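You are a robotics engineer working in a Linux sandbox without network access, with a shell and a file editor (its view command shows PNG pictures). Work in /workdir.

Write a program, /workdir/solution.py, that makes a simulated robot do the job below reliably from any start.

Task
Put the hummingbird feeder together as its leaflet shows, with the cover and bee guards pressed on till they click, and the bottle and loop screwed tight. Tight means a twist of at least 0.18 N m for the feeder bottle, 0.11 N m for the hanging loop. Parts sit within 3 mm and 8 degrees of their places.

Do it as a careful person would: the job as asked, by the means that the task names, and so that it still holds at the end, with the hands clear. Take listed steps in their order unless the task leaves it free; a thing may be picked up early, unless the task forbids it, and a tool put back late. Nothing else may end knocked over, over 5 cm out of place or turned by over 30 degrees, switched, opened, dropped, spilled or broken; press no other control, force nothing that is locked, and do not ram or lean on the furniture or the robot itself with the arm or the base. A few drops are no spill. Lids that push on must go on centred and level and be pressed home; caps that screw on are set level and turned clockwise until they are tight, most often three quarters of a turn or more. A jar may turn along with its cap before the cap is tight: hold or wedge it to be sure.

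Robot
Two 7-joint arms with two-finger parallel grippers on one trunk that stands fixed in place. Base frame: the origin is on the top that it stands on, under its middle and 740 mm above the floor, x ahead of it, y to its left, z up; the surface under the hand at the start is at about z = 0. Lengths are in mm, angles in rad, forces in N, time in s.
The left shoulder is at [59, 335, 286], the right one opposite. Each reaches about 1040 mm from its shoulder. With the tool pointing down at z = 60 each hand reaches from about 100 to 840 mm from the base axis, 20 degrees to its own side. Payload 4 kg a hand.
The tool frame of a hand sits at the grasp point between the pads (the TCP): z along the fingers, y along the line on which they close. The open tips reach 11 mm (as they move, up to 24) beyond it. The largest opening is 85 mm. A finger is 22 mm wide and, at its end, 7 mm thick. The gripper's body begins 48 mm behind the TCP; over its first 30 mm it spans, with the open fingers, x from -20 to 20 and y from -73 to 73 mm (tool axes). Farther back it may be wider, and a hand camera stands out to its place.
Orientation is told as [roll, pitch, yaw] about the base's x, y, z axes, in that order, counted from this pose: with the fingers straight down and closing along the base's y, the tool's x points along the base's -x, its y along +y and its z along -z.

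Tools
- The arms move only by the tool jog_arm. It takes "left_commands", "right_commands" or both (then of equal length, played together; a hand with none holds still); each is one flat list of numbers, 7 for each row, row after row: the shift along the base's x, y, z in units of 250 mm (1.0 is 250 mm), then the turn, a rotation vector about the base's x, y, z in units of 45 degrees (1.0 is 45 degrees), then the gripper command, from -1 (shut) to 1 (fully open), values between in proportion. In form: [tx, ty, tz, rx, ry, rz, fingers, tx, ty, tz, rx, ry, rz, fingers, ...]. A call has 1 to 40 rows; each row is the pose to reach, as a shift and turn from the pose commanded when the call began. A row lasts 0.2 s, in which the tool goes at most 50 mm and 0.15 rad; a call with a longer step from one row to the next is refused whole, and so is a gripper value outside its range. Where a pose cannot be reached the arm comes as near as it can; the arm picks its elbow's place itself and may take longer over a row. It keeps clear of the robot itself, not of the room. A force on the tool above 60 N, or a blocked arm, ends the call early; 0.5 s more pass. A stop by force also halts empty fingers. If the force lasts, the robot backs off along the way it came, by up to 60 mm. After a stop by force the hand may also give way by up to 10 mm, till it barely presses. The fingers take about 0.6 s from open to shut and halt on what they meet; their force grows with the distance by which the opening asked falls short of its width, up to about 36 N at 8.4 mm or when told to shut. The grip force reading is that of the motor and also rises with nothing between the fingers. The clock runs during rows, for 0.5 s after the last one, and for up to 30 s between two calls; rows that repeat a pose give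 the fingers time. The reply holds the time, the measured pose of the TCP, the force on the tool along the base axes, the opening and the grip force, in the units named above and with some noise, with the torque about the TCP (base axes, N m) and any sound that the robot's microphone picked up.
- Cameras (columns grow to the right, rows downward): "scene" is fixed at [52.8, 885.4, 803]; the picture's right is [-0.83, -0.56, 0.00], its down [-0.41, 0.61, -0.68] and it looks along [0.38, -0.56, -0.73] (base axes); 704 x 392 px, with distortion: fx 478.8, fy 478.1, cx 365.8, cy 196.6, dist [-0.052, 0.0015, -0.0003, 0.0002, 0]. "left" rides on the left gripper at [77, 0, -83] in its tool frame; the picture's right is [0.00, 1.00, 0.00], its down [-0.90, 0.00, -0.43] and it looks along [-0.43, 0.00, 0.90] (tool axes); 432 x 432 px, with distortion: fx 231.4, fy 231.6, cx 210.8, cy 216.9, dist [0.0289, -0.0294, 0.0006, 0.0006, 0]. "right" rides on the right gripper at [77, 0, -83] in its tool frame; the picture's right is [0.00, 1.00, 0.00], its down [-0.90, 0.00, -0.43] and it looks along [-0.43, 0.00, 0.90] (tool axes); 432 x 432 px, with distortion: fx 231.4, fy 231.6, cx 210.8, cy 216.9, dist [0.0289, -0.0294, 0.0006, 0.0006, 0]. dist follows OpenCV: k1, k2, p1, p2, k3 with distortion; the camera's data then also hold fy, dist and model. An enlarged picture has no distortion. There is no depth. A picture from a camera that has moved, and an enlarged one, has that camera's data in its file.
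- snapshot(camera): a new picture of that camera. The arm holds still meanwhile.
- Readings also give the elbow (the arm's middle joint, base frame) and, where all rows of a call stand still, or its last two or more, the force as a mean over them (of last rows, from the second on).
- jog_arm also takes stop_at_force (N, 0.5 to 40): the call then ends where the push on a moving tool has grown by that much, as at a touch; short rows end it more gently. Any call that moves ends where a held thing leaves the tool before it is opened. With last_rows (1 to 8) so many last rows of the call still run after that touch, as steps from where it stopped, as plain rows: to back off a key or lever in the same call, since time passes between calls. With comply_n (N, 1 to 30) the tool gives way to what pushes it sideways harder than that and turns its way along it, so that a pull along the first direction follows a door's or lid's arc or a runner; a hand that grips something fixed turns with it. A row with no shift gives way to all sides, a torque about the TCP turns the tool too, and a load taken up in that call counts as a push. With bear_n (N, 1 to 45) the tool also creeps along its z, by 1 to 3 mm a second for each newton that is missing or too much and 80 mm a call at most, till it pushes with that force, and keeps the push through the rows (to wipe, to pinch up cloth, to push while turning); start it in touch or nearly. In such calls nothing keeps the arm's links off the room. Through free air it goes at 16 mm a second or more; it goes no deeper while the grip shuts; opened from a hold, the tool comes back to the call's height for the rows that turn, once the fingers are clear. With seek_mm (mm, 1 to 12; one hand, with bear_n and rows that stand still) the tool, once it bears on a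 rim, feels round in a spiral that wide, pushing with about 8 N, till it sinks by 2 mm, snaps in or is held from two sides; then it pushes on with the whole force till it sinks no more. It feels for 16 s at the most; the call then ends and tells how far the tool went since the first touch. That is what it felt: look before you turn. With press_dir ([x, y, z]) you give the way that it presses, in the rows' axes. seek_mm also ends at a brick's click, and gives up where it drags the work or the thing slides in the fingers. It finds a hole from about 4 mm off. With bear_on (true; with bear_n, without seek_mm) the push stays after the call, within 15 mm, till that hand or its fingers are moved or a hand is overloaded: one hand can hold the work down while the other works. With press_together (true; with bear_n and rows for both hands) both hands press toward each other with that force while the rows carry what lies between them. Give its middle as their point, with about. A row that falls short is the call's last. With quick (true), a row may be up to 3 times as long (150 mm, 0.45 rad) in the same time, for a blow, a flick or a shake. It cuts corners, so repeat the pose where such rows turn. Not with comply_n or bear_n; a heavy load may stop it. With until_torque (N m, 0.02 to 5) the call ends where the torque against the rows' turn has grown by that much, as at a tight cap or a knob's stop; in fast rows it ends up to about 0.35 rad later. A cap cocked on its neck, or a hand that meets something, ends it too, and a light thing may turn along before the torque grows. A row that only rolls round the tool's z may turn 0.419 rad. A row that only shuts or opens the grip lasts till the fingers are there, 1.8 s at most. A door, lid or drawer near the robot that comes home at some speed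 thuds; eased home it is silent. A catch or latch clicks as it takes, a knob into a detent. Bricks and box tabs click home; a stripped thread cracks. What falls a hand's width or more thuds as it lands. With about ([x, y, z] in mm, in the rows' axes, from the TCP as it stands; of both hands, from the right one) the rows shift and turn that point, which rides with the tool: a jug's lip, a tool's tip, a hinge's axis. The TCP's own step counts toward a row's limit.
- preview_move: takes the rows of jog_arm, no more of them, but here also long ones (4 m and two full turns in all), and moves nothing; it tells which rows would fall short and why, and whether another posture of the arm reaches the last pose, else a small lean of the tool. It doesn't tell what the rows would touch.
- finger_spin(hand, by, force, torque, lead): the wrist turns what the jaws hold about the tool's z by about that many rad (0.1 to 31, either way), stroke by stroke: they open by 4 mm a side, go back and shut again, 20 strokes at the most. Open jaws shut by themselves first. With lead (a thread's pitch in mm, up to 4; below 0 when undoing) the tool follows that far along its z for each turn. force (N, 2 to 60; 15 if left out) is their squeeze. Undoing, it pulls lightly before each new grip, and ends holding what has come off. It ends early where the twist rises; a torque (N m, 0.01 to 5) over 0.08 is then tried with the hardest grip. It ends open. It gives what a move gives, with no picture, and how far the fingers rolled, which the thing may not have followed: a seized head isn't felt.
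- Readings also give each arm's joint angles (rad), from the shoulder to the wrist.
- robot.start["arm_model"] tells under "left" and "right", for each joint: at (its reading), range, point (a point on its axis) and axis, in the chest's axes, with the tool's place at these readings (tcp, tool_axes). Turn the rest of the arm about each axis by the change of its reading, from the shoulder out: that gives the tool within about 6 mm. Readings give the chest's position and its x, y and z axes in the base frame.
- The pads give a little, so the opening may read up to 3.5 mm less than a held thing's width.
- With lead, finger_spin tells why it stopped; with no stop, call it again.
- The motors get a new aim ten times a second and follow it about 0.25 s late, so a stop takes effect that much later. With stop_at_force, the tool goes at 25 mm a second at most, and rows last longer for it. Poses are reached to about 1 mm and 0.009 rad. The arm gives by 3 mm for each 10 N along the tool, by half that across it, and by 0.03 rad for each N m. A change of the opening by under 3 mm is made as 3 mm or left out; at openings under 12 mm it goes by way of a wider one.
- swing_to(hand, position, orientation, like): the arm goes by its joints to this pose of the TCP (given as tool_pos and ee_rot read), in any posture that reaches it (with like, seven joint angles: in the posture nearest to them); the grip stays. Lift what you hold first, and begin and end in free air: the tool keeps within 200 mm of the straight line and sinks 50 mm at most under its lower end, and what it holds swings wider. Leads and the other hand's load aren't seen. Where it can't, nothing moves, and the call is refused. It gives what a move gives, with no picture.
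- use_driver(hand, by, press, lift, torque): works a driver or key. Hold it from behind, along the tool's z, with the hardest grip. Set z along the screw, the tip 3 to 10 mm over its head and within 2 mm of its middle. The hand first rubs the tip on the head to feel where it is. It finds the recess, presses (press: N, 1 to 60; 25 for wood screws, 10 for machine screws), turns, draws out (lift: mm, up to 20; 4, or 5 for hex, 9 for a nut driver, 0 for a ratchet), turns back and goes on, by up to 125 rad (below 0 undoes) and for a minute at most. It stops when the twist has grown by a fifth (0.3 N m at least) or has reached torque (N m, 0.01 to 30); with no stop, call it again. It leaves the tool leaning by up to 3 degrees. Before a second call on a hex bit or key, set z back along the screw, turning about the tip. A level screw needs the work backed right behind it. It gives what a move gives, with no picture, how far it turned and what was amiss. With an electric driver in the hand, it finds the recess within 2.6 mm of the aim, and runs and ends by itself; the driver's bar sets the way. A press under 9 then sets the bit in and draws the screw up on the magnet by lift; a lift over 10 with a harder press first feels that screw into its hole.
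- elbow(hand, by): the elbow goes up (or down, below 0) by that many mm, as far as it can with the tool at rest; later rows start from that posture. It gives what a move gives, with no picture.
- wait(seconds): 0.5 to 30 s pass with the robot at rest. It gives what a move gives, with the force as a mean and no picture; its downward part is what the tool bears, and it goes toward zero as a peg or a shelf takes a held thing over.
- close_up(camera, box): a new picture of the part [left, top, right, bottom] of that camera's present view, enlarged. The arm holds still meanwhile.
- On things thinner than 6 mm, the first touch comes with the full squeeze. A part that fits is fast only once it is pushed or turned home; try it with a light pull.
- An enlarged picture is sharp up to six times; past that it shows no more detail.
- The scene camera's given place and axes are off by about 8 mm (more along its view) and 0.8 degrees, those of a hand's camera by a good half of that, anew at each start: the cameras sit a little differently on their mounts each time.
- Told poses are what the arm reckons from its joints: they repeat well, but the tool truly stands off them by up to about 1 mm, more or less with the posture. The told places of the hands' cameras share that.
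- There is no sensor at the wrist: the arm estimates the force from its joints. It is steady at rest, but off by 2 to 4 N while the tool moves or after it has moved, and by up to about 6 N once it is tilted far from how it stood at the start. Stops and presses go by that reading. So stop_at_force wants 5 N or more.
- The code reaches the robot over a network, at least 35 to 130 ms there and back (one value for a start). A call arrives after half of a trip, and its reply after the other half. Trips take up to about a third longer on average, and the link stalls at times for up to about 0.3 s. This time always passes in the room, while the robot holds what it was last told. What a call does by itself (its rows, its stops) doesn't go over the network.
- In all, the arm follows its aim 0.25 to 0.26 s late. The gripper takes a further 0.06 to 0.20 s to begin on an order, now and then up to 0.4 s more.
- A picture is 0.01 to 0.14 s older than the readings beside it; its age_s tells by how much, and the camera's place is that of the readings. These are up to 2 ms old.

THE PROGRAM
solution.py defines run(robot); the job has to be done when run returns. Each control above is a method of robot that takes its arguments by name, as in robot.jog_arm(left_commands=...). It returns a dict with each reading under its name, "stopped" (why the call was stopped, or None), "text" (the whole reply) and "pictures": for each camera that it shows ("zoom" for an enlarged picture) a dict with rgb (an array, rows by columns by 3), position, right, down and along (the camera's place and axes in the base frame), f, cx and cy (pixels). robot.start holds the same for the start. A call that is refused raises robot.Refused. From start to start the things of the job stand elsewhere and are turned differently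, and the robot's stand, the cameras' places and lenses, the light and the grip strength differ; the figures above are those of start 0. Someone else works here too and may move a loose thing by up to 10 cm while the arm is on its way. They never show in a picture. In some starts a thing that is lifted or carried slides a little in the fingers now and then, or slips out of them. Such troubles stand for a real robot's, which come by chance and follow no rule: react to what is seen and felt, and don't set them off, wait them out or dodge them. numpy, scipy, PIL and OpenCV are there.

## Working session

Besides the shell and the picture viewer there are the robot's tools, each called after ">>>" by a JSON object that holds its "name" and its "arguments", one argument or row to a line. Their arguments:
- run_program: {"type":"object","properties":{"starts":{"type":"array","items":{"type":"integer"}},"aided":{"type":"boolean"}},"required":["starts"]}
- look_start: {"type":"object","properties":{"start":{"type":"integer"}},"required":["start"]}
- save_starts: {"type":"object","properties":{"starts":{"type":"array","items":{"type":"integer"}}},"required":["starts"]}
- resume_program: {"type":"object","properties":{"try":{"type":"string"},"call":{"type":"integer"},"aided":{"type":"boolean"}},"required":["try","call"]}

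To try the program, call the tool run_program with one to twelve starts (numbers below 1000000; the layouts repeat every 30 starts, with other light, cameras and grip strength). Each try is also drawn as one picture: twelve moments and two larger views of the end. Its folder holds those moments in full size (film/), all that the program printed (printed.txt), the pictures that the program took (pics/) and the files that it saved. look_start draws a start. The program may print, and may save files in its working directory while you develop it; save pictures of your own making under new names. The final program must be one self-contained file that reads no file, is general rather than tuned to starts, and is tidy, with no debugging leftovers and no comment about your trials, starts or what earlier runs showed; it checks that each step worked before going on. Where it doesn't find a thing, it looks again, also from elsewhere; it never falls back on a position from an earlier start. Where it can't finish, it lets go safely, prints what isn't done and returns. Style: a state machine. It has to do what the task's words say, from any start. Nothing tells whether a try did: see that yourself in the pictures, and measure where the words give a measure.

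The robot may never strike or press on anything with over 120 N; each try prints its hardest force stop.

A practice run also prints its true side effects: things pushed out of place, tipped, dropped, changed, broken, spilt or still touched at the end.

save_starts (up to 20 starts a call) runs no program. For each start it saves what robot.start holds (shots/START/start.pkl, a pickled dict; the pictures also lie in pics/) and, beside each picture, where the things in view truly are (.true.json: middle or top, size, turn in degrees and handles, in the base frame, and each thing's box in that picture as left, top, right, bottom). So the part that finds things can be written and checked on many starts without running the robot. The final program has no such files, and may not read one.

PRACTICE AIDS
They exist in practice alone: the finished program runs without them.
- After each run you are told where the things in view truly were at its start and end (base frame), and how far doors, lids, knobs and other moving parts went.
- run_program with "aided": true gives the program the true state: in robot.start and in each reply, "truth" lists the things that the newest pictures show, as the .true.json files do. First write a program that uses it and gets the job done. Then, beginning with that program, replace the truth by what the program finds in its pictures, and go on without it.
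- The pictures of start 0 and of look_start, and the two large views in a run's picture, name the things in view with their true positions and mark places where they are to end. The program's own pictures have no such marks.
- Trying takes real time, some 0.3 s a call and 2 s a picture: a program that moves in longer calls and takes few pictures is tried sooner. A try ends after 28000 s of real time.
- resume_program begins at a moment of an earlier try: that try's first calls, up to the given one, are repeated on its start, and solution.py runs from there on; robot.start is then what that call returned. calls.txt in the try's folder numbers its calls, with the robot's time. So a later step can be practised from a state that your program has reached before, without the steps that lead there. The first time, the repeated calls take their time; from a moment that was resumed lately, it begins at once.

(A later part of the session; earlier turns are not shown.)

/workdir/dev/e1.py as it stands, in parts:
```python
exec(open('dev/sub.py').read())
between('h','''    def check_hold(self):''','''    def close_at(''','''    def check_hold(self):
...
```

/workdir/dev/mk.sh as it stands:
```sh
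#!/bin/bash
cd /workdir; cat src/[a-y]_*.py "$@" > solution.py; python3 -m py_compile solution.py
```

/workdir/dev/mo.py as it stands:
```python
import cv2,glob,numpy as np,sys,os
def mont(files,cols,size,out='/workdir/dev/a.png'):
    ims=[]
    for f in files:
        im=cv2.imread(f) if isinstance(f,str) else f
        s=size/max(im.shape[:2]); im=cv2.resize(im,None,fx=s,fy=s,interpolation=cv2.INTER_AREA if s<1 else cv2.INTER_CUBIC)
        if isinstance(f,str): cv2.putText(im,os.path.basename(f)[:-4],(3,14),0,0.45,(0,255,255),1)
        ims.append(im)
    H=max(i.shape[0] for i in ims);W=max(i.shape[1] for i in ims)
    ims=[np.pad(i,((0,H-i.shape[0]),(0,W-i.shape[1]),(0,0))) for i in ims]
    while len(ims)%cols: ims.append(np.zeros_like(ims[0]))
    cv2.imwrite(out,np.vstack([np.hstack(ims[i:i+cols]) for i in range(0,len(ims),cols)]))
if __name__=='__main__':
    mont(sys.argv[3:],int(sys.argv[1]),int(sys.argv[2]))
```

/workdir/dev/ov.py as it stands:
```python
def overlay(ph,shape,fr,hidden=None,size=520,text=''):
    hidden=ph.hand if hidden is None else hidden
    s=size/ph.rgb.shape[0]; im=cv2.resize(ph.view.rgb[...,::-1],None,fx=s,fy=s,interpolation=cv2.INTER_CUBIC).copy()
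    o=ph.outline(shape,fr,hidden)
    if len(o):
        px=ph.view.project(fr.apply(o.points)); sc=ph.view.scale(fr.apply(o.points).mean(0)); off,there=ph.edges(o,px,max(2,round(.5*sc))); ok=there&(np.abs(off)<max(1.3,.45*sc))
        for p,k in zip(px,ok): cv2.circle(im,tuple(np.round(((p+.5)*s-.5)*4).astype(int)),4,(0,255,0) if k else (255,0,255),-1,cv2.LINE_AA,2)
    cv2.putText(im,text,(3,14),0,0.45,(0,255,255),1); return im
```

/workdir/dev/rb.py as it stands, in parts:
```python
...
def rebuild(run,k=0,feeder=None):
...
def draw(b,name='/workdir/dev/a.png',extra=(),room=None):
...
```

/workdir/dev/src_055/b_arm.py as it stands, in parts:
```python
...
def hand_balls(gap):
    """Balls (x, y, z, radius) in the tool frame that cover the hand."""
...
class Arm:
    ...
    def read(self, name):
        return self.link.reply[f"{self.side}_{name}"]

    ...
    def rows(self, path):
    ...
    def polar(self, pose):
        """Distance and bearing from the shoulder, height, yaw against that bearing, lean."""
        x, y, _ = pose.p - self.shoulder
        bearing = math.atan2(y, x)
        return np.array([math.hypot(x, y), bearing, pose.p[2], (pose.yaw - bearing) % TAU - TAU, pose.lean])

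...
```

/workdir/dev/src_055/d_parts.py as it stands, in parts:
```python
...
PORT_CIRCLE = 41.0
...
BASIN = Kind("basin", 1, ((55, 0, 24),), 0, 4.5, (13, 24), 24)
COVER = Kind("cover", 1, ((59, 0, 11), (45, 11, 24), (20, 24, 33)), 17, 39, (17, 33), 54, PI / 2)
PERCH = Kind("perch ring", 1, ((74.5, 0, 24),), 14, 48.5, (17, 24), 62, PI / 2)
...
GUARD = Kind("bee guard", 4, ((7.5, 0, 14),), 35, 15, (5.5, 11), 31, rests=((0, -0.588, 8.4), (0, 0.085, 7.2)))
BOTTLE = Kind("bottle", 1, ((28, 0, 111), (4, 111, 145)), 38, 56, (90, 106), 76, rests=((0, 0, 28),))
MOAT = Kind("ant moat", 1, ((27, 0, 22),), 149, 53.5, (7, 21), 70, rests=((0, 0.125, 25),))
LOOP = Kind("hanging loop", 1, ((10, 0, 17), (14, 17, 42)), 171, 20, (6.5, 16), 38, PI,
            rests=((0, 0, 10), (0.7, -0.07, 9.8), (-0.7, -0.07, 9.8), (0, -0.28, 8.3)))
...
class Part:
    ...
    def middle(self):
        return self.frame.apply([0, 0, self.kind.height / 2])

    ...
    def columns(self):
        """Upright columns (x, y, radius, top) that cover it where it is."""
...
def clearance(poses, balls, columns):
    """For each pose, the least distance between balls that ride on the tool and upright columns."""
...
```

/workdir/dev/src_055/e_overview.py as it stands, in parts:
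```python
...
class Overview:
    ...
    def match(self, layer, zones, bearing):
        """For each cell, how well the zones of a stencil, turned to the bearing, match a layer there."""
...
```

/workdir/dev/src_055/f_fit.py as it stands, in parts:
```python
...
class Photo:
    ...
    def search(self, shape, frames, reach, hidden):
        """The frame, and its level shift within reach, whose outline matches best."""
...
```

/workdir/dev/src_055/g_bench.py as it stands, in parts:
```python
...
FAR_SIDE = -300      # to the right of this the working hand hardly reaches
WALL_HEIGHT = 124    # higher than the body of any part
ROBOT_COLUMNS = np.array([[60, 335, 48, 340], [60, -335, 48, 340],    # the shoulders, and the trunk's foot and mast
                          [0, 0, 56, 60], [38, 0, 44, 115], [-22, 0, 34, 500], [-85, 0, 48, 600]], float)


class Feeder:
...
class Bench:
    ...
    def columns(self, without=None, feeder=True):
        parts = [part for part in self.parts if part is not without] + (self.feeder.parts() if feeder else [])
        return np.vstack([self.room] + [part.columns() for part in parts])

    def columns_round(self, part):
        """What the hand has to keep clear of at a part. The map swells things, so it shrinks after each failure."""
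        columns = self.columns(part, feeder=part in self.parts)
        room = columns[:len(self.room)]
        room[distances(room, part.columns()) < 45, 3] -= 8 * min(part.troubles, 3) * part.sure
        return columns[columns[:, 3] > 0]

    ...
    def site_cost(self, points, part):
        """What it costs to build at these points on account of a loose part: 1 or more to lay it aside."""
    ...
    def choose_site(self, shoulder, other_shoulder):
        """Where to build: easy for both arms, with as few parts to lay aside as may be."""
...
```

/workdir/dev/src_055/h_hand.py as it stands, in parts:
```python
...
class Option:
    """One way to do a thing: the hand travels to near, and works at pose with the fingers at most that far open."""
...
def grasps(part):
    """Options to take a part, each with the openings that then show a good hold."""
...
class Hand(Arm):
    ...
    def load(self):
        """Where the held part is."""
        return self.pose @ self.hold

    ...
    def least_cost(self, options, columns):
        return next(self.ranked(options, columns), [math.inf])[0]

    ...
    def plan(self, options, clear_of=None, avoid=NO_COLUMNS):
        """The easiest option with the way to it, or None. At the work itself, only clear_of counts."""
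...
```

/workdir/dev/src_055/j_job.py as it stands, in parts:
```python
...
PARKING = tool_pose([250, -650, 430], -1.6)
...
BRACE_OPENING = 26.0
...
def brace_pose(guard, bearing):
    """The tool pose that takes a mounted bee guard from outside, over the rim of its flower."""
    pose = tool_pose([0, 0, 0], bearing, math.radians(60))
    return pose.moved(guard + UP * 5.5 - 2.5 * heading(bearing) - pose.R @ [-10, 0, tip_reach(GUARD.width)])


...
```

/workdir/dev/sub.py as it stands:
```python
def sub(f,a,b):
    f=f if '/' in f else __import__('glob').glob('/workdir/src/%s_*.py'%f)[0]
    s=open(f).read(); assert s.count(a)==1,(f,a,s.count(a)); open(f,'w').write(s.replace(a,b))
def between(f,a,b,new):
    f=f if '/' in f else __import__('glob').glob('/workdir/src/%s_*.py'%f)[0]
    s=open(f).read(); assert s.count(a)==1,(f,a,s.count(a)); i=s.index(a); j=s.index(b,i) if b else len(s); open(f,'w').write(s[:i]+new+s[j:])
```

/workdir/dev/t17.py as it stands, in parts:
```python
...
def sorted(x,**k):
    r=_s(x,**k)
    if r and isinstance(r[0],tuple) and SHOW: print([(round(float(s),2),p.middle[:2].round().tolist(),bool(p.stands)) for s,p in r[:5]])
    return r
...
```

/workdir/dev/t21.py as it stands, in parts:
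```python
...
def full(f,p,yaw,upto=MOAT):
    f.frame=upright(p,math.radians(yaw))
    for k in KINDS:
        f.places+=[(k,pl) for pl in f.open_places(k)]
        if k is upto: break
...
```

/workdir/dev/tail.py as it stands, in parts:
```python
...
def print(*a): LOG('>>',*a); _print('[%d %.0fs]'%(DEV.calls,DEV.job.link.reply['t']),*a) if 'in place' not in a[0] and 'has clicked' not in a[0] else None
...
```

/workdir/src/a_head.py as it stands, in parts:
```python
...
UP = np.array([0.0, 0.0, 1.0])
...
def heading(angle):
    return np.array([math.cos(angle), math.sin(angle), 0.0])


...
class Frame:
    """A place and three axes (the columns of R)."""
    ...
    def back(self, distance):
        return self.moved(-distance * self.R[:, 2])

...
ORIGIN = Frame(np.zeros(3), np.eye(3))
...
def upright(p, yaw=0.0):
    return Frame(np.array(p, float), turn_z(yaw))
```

```bash
cd /workdir; cat dev/load.py | head -20; cat > dev/near.py <<'E'
exec(open('/workdir/dev/load.py').read())
import sys,pickle
np.set_printoptions(precision=1,suppress=True,linewidth=200)
run=sys.argv[1]; d=pickle.load(open('/workdir/runs/%s/data.pkl'%run,'rb'))
oil=np.array([[720,-120,32,300],[720,-120,17,362]],float)
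for call,side,gap,path,elbow in d['paths']:
    poses=[Frame(p,R) for p,R in path]
    c=clearance(poses,hand_balls(gap),oil)
    if c.min()<59:
        k=c.argmin(); print(call,side,'min %.0f'%c.min(),'row',k,'of',len(c),poses[k].p,'wrist',poses[k].back(310).p)
for call,room,sure,far in d['rooms']:
    m=np.hypot(room[:,0]-720,room[:,1]+120)<70
    print(call,len(room),'near the oil',m.sum(),room[m][:,3].max() if m.any() else None)
    for pts in far:
        m=np.hypot(pts[:,0]-720,pts[:,1]+120)<50
        print('   far',m.sum(),np.percentile(pts[m][:,2],[50,90,100]) if m.any() else None)
    m=room[:,0]>600
    print(room[m][:,:2].min(0),room[m][:,:2].max(0))
    break
E
python dev/near.py 056_start111; grep -n "reached right\| r jog" runs/056_start111/log.txt | sed -n 9,16p | cut -c1-220
```

```text
import pickle,glob,sys,time
sys.path.insert(0,'/workdir/dev')
from mo import mont
for f in sorted(glob.glob('/workdir/src/[a-y]_*.py')): exec(compile(open(f).read(),f,'exec'))
ID=Frame(np.zeros(3),np.eye(3))
NAMES={'feeder basin':BASIN,'feeder cover':COVER,'perch ring':PERCH,'feeder flower':FLOWER,'bee guard':GUARD,'feeder bottle':BOTTLE,'ant moat':MOAT,'hanging loop':LOOP}
def true_parts(T):
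    parts=[]
    for t in T:
        if t['name'] in NAMES:
            c=t['centre'];k=NAMES[t['name']]; a=math.radians(t['yaw'])
            parts.append(Part(k,lying(k,c,a if k is BOTTLE else a-PI/2) if t['tilt'] else upright([c[0],c[1],0],a)))
    return parts
exec(open('/workdir/dev/ov.py').read())
477 right min 54 row 33 of 35 [428.2  34.8 116.4] wrist [ 592.3 -177.7  271.4]
478 right min 54 row 0 of 4 [428.3  34.8 116.2] wrist [ 592.3 -177.8  271.1]
495 right min 54 row 3 of 5 [428.2  34.8 116.4] wrist [ 592.3 -177.7  271.4]
497 right min 54 row 0 of 35 [428.2  34.7 116.3] wrist [ 592.3 -177.8  271.3]
56 2517 near the oil 80 176.0
   far 0 None
   far 82 [148.4 156.6 230.8]
   far 114 [148.6 172.1 182.6]
   far 6 [132.4 143.9 143.9]
   far 0 None
   far 0 None
[ 606. -494.] [846. 522.]
10:  #16 t13 r jog 4  [454.6, -567.7, 399.8] F [-0.4, 1.6, -1.3] g 85.2 J [-0.3  0.4  0.4  1.1 -0.1  1.7  2.7]
11:  #19 t20 r jog 9  [250.4, -650.7, 430.1] F [-0.2, 1.1, 0.5] g 85.2 J [-0.6  0.1  0.6  1.3 -0.1  1.7  2.7]
12:   reached right [ 250. -650.  430.] twist -0.57 lean -0 cost 0.0
695:  #477 t680 r jog 34  [429.5, 34.0, 115.6] F [1.9, 1.1, -1.8] g 25.6 J [ 0.2  1.  -0.1  1.4 -0.9  1.3  2.5]
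696:   reached right [370.  110.2  61.4] twist -1.87 lean 60 cost 0.0
697:  #478 t682 r jog 3  [393.3, 81.1, 82.5] F [2.0, -0.9, -3.4] g 25.6 J [ 0.3  1.  -0.2  1.5 -1.   1.2  2.5] Rm None
698:  #479 t685 r jog 14 st8 [370.6, 109.5, 61.1] F [1.9, 0.2, -3.4] g 25.6 J [ 0.3  1.1 -0.2  1.5 -1.   1.1  2.5] Rm None
699:  #480 t687 r jog 3  [370.6, 109.6, 61.3] F [2.4, 0.5, -2.9] g 14.8 J [ 0.3  1.1 -0.2  1.5 -1.   1.1  2.5] Rm [2.09, 0.39, -3.2]
```

```bash
cd /workdir; cat dev/rb.py; python - <<'E'
import json,glob,collections
own={'feeder basin','feeder cover','perch ring','feeder flower','bee guard','feeder bottle','ant moat','hanging loop'}
seen=collections.defaultdict(set)
for s in range(30):
    for f in glob.glob('/workdir/shots/%d/pics/*.true.json'%s):
        d=json.load(open(f)); d=d if isinstance(d,list) else d.get('things',d)
        for t in d:
            if t['name'] not in own: seen[t['name']].add((s,tuple(int(v) for v in t['centre']),tuple(int(v) for v in t['size'])))
for n,v in seen.items():
    v=sorted(v); print(n,len(v),v[0][2],' '.join('%d:%d,%d,%d'%(s,*c) for s,c,_ in v[:9]))
E
```

```text
exec(open('/workdir/dev/load.py').read())
import os
np.set_printoptions(precision=1,suppress=True,linewidth=200)
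class R: pass
def load_run(run):
    D=pickle.load(open('/workdir/runs/%s/data.pkl'%run,'rb'))
    wide=[p for p in D['photos'] if p['side']=='left' and 'dist' in p['pic'] and p['pic']['position'][2]>385]
    D['sweeps']=[wide[k:k+18] for k in range(0,len(wide)-17,18)]
    D['right']=[p for p in D['photos'] if p['side']=='right'][:8]
    D['err']=Frame(*D['error'])
    return D
def cached(name,f):
    name='/workdir/dev/cache_%s.pkl'%name
    if not os.path.exists(name): pickle.dump(f(),open(name,'wb'))
    return pickle.load(open(name,'rb'))
def clouds_of(D,run,k):
    views=[View(p['pic'],D['err']) for p in D['sweeps'][k]]
    return views,cached('%s_%d'%(run,k),lambda:depth_clouds(views[:10])+depth_clouds(views[10:]))
def rebuild(run,k=0,feeder=None):
    D=load_run(run); r=R(); r.start=D['start']; link=Link(r); b=Bench()
    if feeder: feeder(b.feeder)
    views,clouds=clouds_of(D,run,k)
    if D['right']:
        D['rclouds']=cached(run+'_r',lambda:depth_clouds([View(p['pic'],ORIGIN) for p in D['right']]))
        b.far_side=[points[(points[:, 1] < -100) & (points[:, 2] > 65)] for points in D['rclouds']]
    b.read(views,table_colour(views),clouds)
    return D,b,Hand(link,'left',b),Hand(link,'right',b),views,clouds
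def draw(b,name='/workdir/dev/a.png',extra=(),room=None):
    s=1.0; im=np.full((int(900*s),int(1450*s),3),255,np.uint8)
    def px(x,y): return (int((800-y)*s),int((830-x)*s))
    for i in range(0,b.margins.shape[0],2):
        for j in range(0,b.margins.shape[1],2):
            if b.margins[i,j]>0: cv2.circle(im,px(MAP_LOW[0]+j*CELL,MAP_LOW[1]+i*CELL),3,(225,225,225),-1)
    for x,y,r,t in (b.room if room is None else room):
        c=cv2.applyColorMap(np.uint8([[min(255,t)]]),cv2.COLORMAP_JET)[0,0]
        cv2.circle(im,px(x,y),int(r*s),tuple(int(v) for v in c),-1)
    for p in b.parts+b.feeder.parts():
        for x,y,r,t in p.columns(): cv2.circle(im,px(x,y),int(r*s),(0,0,0),1)
    for x,y in extra: cv2.drawMarker(im,px(x,y),(255,0,255),0,10)
    for v in range(0,801,100): cv2.putText(im,str(v),px(v,795),0,0.4,(0,0,0))
    for v in range(-600,801,100): cv2.putText(im,str(v),px(-55,v),0,0.4,(0,0,0))
    if name: cv2.imwrite(name,im)
    return im
feeder leaflet 24 (420, 193, 265) 0:634,460,133 1:634,360,133 2:634,260,133 3:585,408,133 4:627,447,133 5:635,348,133 6:631,456,133 7:634,360,133 9:584,410,133
sealing ring 28 (42, 44, 10) 0:385,-20,5 1:385,-120,5 3:335,-70,5 4:385,-20,5 5:385,-120,5 6:385,-20,5 7:385,-120,5 8:335,-70,5 9:335,-70,5
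salad oil bottle 1 (56, 56, 198) 2:770,-170,259
medium fountain tier 5 (86, 86, 27) 8:360,-170,14 11:360,-170,14 15:360,-170,14 17:410,-120,14 27:410,-120,14
lid 3 (32, 32, 16) 16:720,-220,354 21:720,-120,354 29:720,-120,354
fountain bowl 1 (132, 132, 28) 17:265,-85,14
```

```bash
cd /workdir; python - <<'E'
exec(open('/workdir/dev/rb.py').read())
ims=[]
for run in ['056_start111']:
    D,b,h,r,views,clouds=rebuild(run)
    ims.append(draw(b,None,[(720,-120)]))
cv2.imwrite('dev/a.png',np.vstack(ims))
E
python - <<'E'
import glob,os
print(sorted({os.path.basename(os.path.dirname(f)) for f in glob.glob('/workdir/runs/0[345]*/data.pkl')})[-70:])
E
```

```text
['043_start7', '044_start13', '044_start16', '044_start17', '044_start19', '044_start20', '044_start21', '044_start22', '044_start23', '044_start24', '044_start25', '044_start26', '044_start8', '045_start0', '045_start1', '045_start16', '045_start18', '045_start21', '045_start22', '045_start26', '045_start27', '045_start28', '045_start3', '045_start4', '046_start10', '046_start16', '046_start2', '046_start20', '046_start29', '046_start4', '046_start5', '046_start6', '046_start7', '046_start9', '047_start41', '047_start42', '047_start43', '047_start44', '047_start45', '047_start47', '047_start49', '047_start53', '047_start54', '047_start55', '050_start102', '050_start109', '050_start60', '050_start61', '050_start63', '050_start65', '050_start68', '050_start71', '051_start102', '051_start36', '052_start12', '052_start3', '052_start8', '053_start102', '053_start31', '053_start34', '053_start37', '053_start39', '053_start50', '054_start32', '054_start33', '054_start35', '054_start38', '054_start46', '054_start52', '056_start111']
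```

View /workdir/dev/a.png

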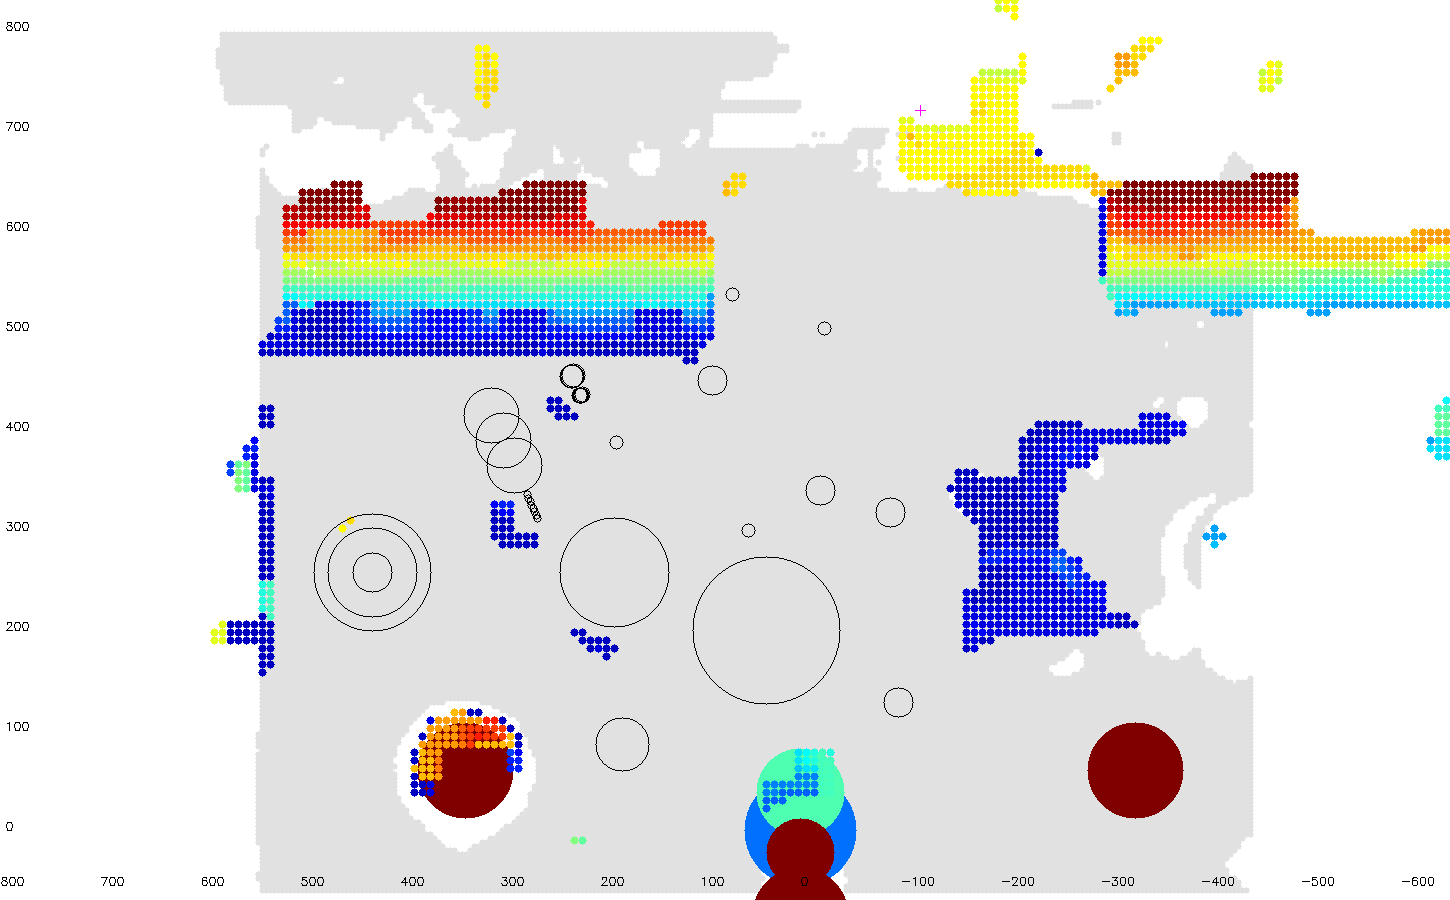

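```bash
cd /workdir; python - <<'E'
exec(open('dev/sub.py').read())
sub('g','''[0, 0, 56, 60], [38, 0, 44, 115], [-22, 0, 34, 500], [-85, 0, 48, 600]], float)
''','''[0, 0, 56, 60], [38, 0, 44, 115], [-22, 0, 34, 500], [-85, 0, 48, 600]], float)
FENCE = np.array([[715, y, 55, 400] for y in range(-650, 850, 40)], float)    # beyond it the pictures show too little
''')
sub('g','''return np.vstack([self.room] + [part.columns() for part in parts])''','''return np.vstack([self.room, FENCE] + [part.columns() for part in parts])''')
E
cat > dev/btest.py <<'E'
exec(open('/workdir/dev/rb.py').read())
from multiprocessing import Pool
runs={}
for f in sorted(glob.glob('/workdir/runs/0[45]*/data.pkl')):
    r=os.path.basename(os.path.dirname(f))
    if int(r[:3])>=43: runs[int(r.split('start')[1])%30]=r
def one(item):
    global FENCE
    n,run=item
    try: D,b,h,r,views,clouds=rebuild(run)
    except Exception as e: return '%d %s %r'%(n,run,e)
    b.choose_site(h.shoulder,r.shoulder); out='%d site %s maxx %.0f '%(n,b.site[:2],max(p.middle[0] for p in b.parts))
    F=FENCE; res=[]
    for FENCE in (F[:0],F):
        res.append([h.least_cost(grasps(p),b.columns_round(p)) for p in b.parts])
    out+=' '.join('%s %.1f>%.1f'%(p.kind.name,x,y) for p,x,y in zip(b.parts,*res) if y>x+0.2)
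    b.parts=[p for p in b.parts if p.kind in (MOAT,LOOP) and b.site_cost(b.site[None],p)[0]<1]
    b.feeder.frame=upright(b.site); b.feeder.places=[(BASIN,ORIGIN),(COVER,upright(UP*17)),(PERCH,upright(UP*14)),(BOTTLE,upright(UP*38))]
    r.aim=PARKING; r.polar_now=lambda: r.polar(r.aim); r.reaches=lambda p:True
    for FENCE in (F[:0],F):
        s=''
        for bearing in np.radians(np.arange(-180,60,7.5)):
            pose=brace_pose(b.site+PORT_CIRCLE*heading(bearing)+UP*GUARD.seat,bearing)
            o=[Option(0,pose.back(110),pose,BRACE_OPENING,bearing)]
            s+='#' if r.plan(o,b.columns(feeder=False),[[*b.site[:2],100,700]]) else '.'
        out+='\n     '+s
    return out
with Pool(6) as p:
    for o in p.imap(one,sorted(runs.items())): print(o,flush=True)
E
nproc; time python dev/btest.py
```

```text
2
0 site [388. 390.] maxx 542 
     ....##############..............
     ....#############...............
1 site [356. 166.] maxx 606 flower 0.2>2.6 hanging loop 0.4>0.6
     ...........#########............
     ...........######...............
2 site [404. 158.] maxx 538 
     ...........########.............
     ...........#####................
3 site [476.  30.] maxx 480 
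     ..#......####...................
     ..#......####...................
4 site [516.  62.] maxx 494 
     .##......#####..................
     .##......#####..................
5 site [372. 174.] maxx 538 
     ...........########.............
     ...........######...............
6 site [364. 166.] maxx 634 flower 3.2>inf
     ...........#########............
     ...........######...............
7 site [388. 142.] maxx 540 
     ...........########.............
     ...........######...............
8 site [468.  38.] maxx 496 
     ..#.......####..................
     ..#.......####..................
9 site [348. 182.] maxx 472 
     ...........#########............
     ...........######...............
10 site [396. 302.] maxx 568 
     ...##############...............
     ...#############................
11 site [476.  -2.] maxx 520 
     .#.......####...................
     .#.......####...................
12 site [452.  30.] maxx 514 
     ..#.......#####.................
     ..#.......#####.................
13 site [380. 326.] maxx 604 
     ...###############..............
     ...##############...............
14 site [388.  86.] maxx 608 flower 2.8>3.8
     ...........########.............
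     ...........######...............
15 site [476.  30.] maxx 456 
     ..#......#####..................
     ..#......#####..................
16 site [260.  70.] maxx 442 
     .............########...........
     .............#######............
17 site [524.  70.] maxx 590 
     .###....######..................
     .###....######..................
18 site [388. 174.] maxx 516 
     ...........###...#..............
     ...........###..................
19 site [516.  86.] maxx 496 
     .###....######..................
     .###....######..................
20 site [332. 158.] maxx 460 
     ............########............
     ............######..............
21 site [332. 158.] maxx 536 
     ............########............
     ............######..............
22 site [476. -34.] maxx 522 
     .........####...................
     .........####...................
23 site [444. 150.] maxx 550 
     ....#.....#####.................
     ....#.....#####.................
24 site [444. 134.] maxx 480 
     ....#.....######................
     ....#.....#####.................
25 site [372. 126.] maxx 526 
     ....#......#####................
     ....#......#####................
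26 site [356.  38.] maxx 454 
     ............####..#.............
     ............####................
27 site [380. 166.] maxx 520 
     ...........######.#.............
     ...........######...............
28 site [444.  38.] maxx 482 
     ..#.......######................
     ..#.......#####.................
29 site [332. 158.] maxx 460 
     ............########............
     ............######..............
real	8m35.100s
user	16m52.610s
sys	0m3.914s
```

```bash
cd /workdir; python - <<'E'
exec(open('dev/sub.py').read())
sub('g','''FENCE = np.array([[715, y, 55, 400] for y in range(-650, 850, 40)], float)    # beyond it the pictures show too little
''','')
sub('g','''WALL_HEIGHT = 124 ''','''FAR_END = 660        # beyond this the wide pictures show too little, so anything may stand there
WALL_HEIGHT = 124 ''')
sub('g','''        return np.vstack([self.room, FENCE] + [part.columns() for part in parts])''','''        end = max([FAR_END] + [part.middle[0] + 60 for part in self.parts])
        fence = [[end + 55, y, 55, 400] for y in range(-650, 850, 40)]
        return np.vstack([self.room, fence] + [part.columns() for part in parts])''')
E
cat > solution.py <<'E'
def run(robot):
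    s=robot.start
    print(s['t'],s['right_tool_pos'],s['right_ee_rot'],s['right_elbow'],s['left_tool_pos'])
    robot.snapshot(camera='scene')
E
```

```text
(no output)
```

>>> {"name": "resume_program", "arguments": {
  "try": "055_start111",
  "call": 424
}}

```text
start 111: the program ran to its end; ended at 602 s after 1 calls; force stops 0; side effects: salad oil tipped; salad oil was pushed out of place; feeder bottle is still touched; picture: runs/057_start111/film.png
truly, at the start (base frame, mm): feeder basin middle [259.0, 183.0, 12.0], turned -91.0 degrees; perch ring middle [200.0, 33.0, 12.0], turned -88.0 degrees; feeder flower middle [318.0, -89.0, 5.0], turned 119.0 degrees; feeder flower middle [449.0, 90.0, 5.0], turned 71.0 degrees; feeder flower middle [128.0, -98.0, 5.0], turned 116.0 degrees; feeder flower middle [338.0, -19.0, 5.0], turned 169.0 degrees; ant moat middle [85.0, 178.0, 11.0], turned -108.0 degrees; feeder cover middle [258.0, 431.0, 17.0], turned 14.0 degrees; bee guard middle [535.0, 70.0, 7.0], turned -105.0 degrees; bee guard middle [502.0, -24.0, 7.0], turned 102.0 degrees; bee guard middle [387.0, 185.0, 7.0], turned 4.0 degrees; bee guard middle [301.0, 53.0, 7.0], turned -81.0 degrees; feeder bottle middle [369.0, 290.0, 28.0], turned -159.0 degrees; hanging loop middle [450.0, 226.0, 10.0], turned 119.0 degrees; sealing ring middle [335.0, -170.0, 5.0], turned -90.0 degrees; lid middle [720.0, -120.0, 354.0], turned 170.0 degrees
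truly, at the end (base frame, mm): feeder basin middle [350.0, 131.0, 12.0], turned -175.0 degrees; perch ring middle [350.0, 131.0, 26.0], turned -128.0 degrees; feeder flower middle [375.0, 163.0, 33.0], turned 141.0 degrees; feeder flower middle [383.0, 106.0, 33.0], turned 32.0 degrees; feeder flower middle [325.0, 99.0, 33.0], turned 79.0 degrees; feeder flower middle [318.0, 157.0, 33.0], turned 115.0 degrees; ant moat middle [85.0, 178.0, 11.0], turned -108.0 degrees; feeder cover middle [350.0, 131.0, 34.0], turned -128.0 degrees; bee guard middle [376.0, 163.0, 42.0], turned -144.0 degrees; bee guard middle [325.0, 99.0, 42.0], turned 18.0 degrees; bee guard middle [383.0, 106.0, 42.0], turned -154.0 degrees; bee guard middle [318.0, 156.0, 42.0], turned 179.0 degrees; feeder bottle middle [350.0, 131.0, 111.0], turned -178.0 degrees; hanging loop middle [450.0, 226.0, 10.0], turned 119.0 degrees; sealing ring middle [335.0, -170.0, 5.0], turned -90.0 degrees; feeder leaflet middle [584.0, 310.0, 133.0], turned -90.0 degrees
601.7 [470.0, 37.2, 116.4] [0.004, 1.046, -0.667] [432.8, -218.9, 444.9] [349.7, 131.9, 148.0]
```

```bash
cd /workdir; dev/mk.sh; python - <<'E'
import glob,re,collections,os
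cnt=collections.Counter(); n=0; withs=0; rows=[]
for f in sorted(glob.glob('/workdir/runs/0[345]*/printed.txt')):
    r=os.path.basename(os.path.dirname(f))
    if int(r[:3]) in (48,52,53,54,57) or int(r[:3])<38: continue
    t=open(f).read(); n+=1
    s=re.findall(r'the ([a-z ]+) has (?:slipped out|turned in)',t)
    withs+=bool(s); cnt.update(s)
    if s: rows.append((r,s,'OK' if 'put together' in t else 'FAIL'))
print(n,withs,cnt)
for r in rows: print(r[0],','.join(x.split()[-1] for x in r[1]),r[2],end=' | ')
E
```

```text
94 28 Counter({'bee guard': 21, 'hanging loop': 10, 'cover': 5, 'bottle': 5, 'flower': 5, 'ant moat': 2, 'basin': 1, 'perch ring': 1})
038_start11 cover OK | 038_start6 loop OK | 038_start8 loop FAIL | 039_start8 loop OK | 044_start17 bottle OK | 044_start20 flower,loop,loop,loop OK | 045_start21 guard OK | 045_start22 moat OK | 045_start4 guard,bottle FAIL | 046_start20 loop,loop,loop OK | 047_start42 flower OK | 047_start44 flower OK | 047_start55 bottle OK | 049_start100 basin OK | 049_start102 guard FAIL | 049_start109 ring,guard FAIL | 050_start102 guard FAIL | 050_start109 cover,guard OK | 050_start60 guard,guard FAIL | 050_start61 guard,guard FAIL | 050_start63 guard,guard FAIL | 050_start65 guard,guard,guard,bottle,bottle FAIL | 050_start68 guard,guard,guard FAIL | 050_start71 guard,guard FAIL | 051_start102 moat FAIL | 055_start110 cover,flower,flower,guard OK | 055_start114 loop OK | 055_start116 cover,cover FAIL | 
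```

```bash
cd /workdir; python - <<'E'
import glob,re,os,numpy as np
for f in sorted(glob.glob('/workdir/runs/0[345]*/log.txt')):
    r=os.path.basename(os.path.dirname(f))
    if int(r[:3]) in (48,52,53,54,57) or int(r[:3])<38 or r[:3]=='050' and int(r.split('start')[1])<100: continue
    L=open(f).read().split('\n')
    for i,l in enumerate(L):
        m=re.match(r'>> (\w+): the ([a-z ]+) has (slipped|turned)',l)
        if not m: continue
        calls=[]
        for k in range(i-1,0,-1):
            q=re.match(r'  #(\d+) t(\d+) l jog (\d+) (\S*) \[(.*?)\] F .*? g ([\d.]+)',L[k])
            if q:
                calls.append((int(q[2]),np.array(eval(q[5])),float(q[6])))
                if len(calls)>1 and q[3]=='3' and calls[-1][1][2]<110 and calls[-1][2]>3.2 and not q[4]: break
            if len(calls)>12: break
        after=next((x for x in L[i:] if x.startswith('   located '+m[2])),'')
        q=re.search(r'\[(.*?)\]',after)
        land=np.array(q[1].split(),float) if q else np.full(3,np.nan)
        a,b=calls[-1][1],calls[0][1]
        print(r,m[1],m[2],m[3],'calls',len(calls)-1,'dt',calls[0][0]-calls[-1][0],'way %.0f'%np.hypot(*(a-b)[:2]),'from pick %.0f'%np.hypot(*(a-land)[:2]),'from goal %.0f'%np.hypot(*(b-land)[:2]))
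E
python - <<'E'
import glob,re,os,numpy as np,collections
S=collections.defaultdict(list)
for f in sorted(glob.glob('/workdir/runs/0[45]*/log.txt')):
    if int(os.path.basename(os.path.dirname(f))[:3])<44: continue
    L=open(f).read().split('\n')
    for i,l in enumerate(L):
        m=re.match(r'   located (cover|basin|perch ring|ant moat|flower)',l)
        if m:
            k=i-1; sup=[]
            while L[k].startswith('   fit'): sup.append(float(re.search(r'sup ([\d.]+)',L[k])[1])); k-=1
            if sup: S[m[1]].append(max(sup))
for k,v in S.items(): print(k,len(v),np.round(np.percentile(v,[0,2,5,10,50]),2))
E
```

```text
038_start11 recover cover slipped calls 3 dt 9 way 652 from pick 667 from goal 17
038_start6 fetch hanging loop slipped calls 3 dt 16 way 35 from pick 106 from goal 91
038_start8 mount hanging loop slipped calls 1 dt 3 way 48 from pick 159 from goal 149
039_start8 fetch hanging loop slipped calls 1 dt 2 way 1 from pick 46 from goal 46
044_start17 mount bottle slipped calls 1 dt 2 way 67 from pick 32 from goal 35
044_start20 mount flower slipped calls 1 dt 3 way 212 from pick 258 from goal 46
044_start20 mount hanging loop slipped calls 1 dt 3 way 38 from pick 112 from goal 79
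044_start20 fetch hanging loop slipped calls 1 dt 11 way 35 from pick 79 from goal 45
044_start20 mount hanging loop slipped calls 1 dt 3 way 48 from pick 181 from goal 165
045_start21 clear_way bee guard slipped calls 1 dt 3 way 216 from pick 157 from goal 365
045_start22 mount ant moat slipped calls 1 dt 3 way 165 from pick 88 from goal 91
045_start4 mount bee guard slipped calls 1 dt 2 way 135 from pick 80 from goal 64
045_start4 mount bottle slipped calls 1 dt 2 way 6 from pick nan from goal nan
046_start20 fetch hanging loop slipped calls 3 dt 13 way 24 from pick 69 from goal 55
046_start20 fetch hanging loop slipped calls 2 dt 11 way 12 from pick 101 from goal 90
046_start20 fetch hanging loop slipped calls 1 dt 3 way 83 from pick 52 from goal 135
047_start42 fetch flower slipped calls 1 dt 1 way 0 from pick 17 from goal 17
047_start44 fetch flower slipped calls 1 dt 3 way 286 from pick 263 from goal 82
047_start55 mount bottle slipped calls 1 dt 2 way 18 from pick 44 from goal 51
050_start102 fetch bee guard slipped calls 1 dt 4 way 20 from pick 140 from goal 127
050_start109 mount cover slipped calls 1 dt 2 way 134 from pick 100 from goal 35
050_start109 mount bee guard slipped calls 1 dt 2 way 126 from pick 37 from goal 145
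051_start102 mount ant moat slipped calls 1 dt 3 way 172 from pick nan from goal nan
basin 68 [0.68 0.72 0.76 0.79 0.87]
cover 130 [0.63 0.94 0.97 0.98 0.99]
perch ring 95 [0.87 0.88 0.88 0.89 0.94]
flower 361 [0.85 0.96 0.98 0.98 0.99]
ant moat 113 [0.83 0.88 0.92 0.93 0.99]
```

```bash
cd /workdir; sed -n 1,122p src/a_head.py; cat dev/tail_g.py | tail -25; cat dev/mk.sh
```

```text
"""Puts the hummingbird feeder together in the order of its leaflet.

The left hand does the work, guided by its own camera. The right hand holds the feeder
against turning while the bottle and the loop are tightened, and measures their twist;
it also helps to turn over a part that has fallen upside down.
Lengths are in mm, angles in rad, forces in N.
"""
import functools
import heapq
import itertools
import math
from contextlib import suppress
from dataclasses import dataclass
from enum import Enum, auto

import cv2
import numpy as np
from scipy import ndimage, optimize
from scipy.spatial.transform import Rotation

PI, TAU = math.pi, math.tau
UP = np.array([0.0, 0.0, 1.0])
NO_COLUMNS = np.empty((0, 4))    # things are mapped as upright columns: x, y, radius, top


class Trouble(Exception):
    """A step did not work as planned; it may be tried again."""


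class Lost(Trouble):
    """A part is not where it was last seen."""


class Blocked(Trouble):
    """The map shows no way for the hand."""


class Bumped(Lost):
    """The hand has met something that is not on the map."""


# --------------------------------------------------------------------------- geometry

def wrap(angle, period=TAU):
    return (angle + period / 2) % period - period / 2


def norm(v):
    return float(np.linalg.norm(v))


def heading(angle):
    return np.array([math.cos(angle), math.sin(angle), 0.0])


def turn_z(a):
    c, s = math.cos(a), math.sin(a)
    return np.array([[c, -s, 0], [s, c, 0], [0, 0, 1.0]])


def turn_y(a):
    c, s = math.cos(a), math.sin(a)
    return np.array([[c, 0, s], [0, 1.0, 0], [-s, 0, c]])


def rotation(vector):
    return Rotation.from_rotvec(vector).as_matrix()


def rotation_vector(matrix):
    return Rotation.from_matrix(matrix).as_rotvec()


def circle(radius, z, count=72):
    a = np.arange(count) * TAU / count
    return np.c_[radius * np.cos(a), radius * np.sin(a), np.full(count, float(z))]


@dataclass
class Frame:
    """A place and three axes (the columns of R)."""
    p: np.ndarray
    R: np.ndarray

    def __matmul__(self, other):
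        return Frame(self.p + self.R @ other.p, self.R @ other.R)

    def inverse(self):
        return Frame(-self.R.T @ self.p, self.R.T)

    def apply(self, points):
        return self.p + np.asarray(points, float) @ self.R.T

    def moved(self, shift):
        return Frame(self.p + shift, self.R)

    def back(self, distance):
        return self.moved(-distance * self.R[:, 2])

    @property
    def yaw(self):
        return math.atan2(-self.R[0, 1], self.R[1, 1])

    @property
    def lean(self):
        """For a tool: how far it is tipped about its closing line; above 0 its camera goes up."""
        z = turn_z(-self.yaw) @ self.R[:, 2]
        return math.atan2(-z[0], -z[2])


ORIGIN = Frame(np.zeros(3), np.eye(3))
FINGERS_DOWN = np.diag([-1.0, 1.0, -1.0])


def tool_pose(p, yaw, lean=0.0):
    return Frame(np.array(p, float), turn_z(yaw) @ turn_y(lean) @ FINGERS_DOWN)


def upright(p, yaw=0.0):
    return Frame(np.array(p, float), turn_z(yaw))


        z,lean=(r.uniform(45,52),r.uniform(1.35,1.45)) if n!=1 else (r.uniform(140,210),r.uniform(0,0.4)); dy=r.uniform(0,TAU)
        poses=[(c,tool_pose(p+UP*z,y+dy,lean)) for c,p in spots[::7] for y in YAWS[::6]]
        o=hand.reach([Option(c,p.moved(UP*60),p,part.kind.opening) for c,p in poses]); hand.go(o.pose)
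        hand.fingers(part.kind.opening); hand.rise(80); hand.fingers(0)
        job.link.robot.snapshot(camera='scene'); T=[t for t in DEV.truth if NAMES.get(t['name']) is part.kind and t['centre'][2]<30]
        others=[q.middle for q in job.bench.loose(part.kind) if q is not part]
        T=[t for t in T if all(norm(np.subtract(t['centre'],m))>6 for m in others)]
        _print('  DROP',part.kind.name,o.pose.p.round(),'lean %.1f'%lean,[(t['centre'],t['tilt']) for t in T]); LOG('DROP',T)
        hand.check_hold()
    return _mount(job)
Job.mount=mount
_turn=Job.turn_over
def turn_over(job):
    _print('  turning over the',job.part.kind.name); return _turn(job)
Job.turn_over=turn_over
_choose=Job.choose
def choose(job):
    if job.feeder.count(MOAT) and not job.owed: return State.FINISH
    return _choose(job)
Job.choose=choose
_run0=run
def run(robot):
    b=[t['centre'] for t in robot.start['truth'] if t['name']=='feeder basin']
    H.on=True; H.rng=random.Random(int(robot.start['pictures']['scene']['rgb'].sum()))
    _run0(robot)
#!/bin/bash
cd /workdir; cat src/[a-y]_*.py "$@" > solution.py; python3 -m py_compile solution.py
```

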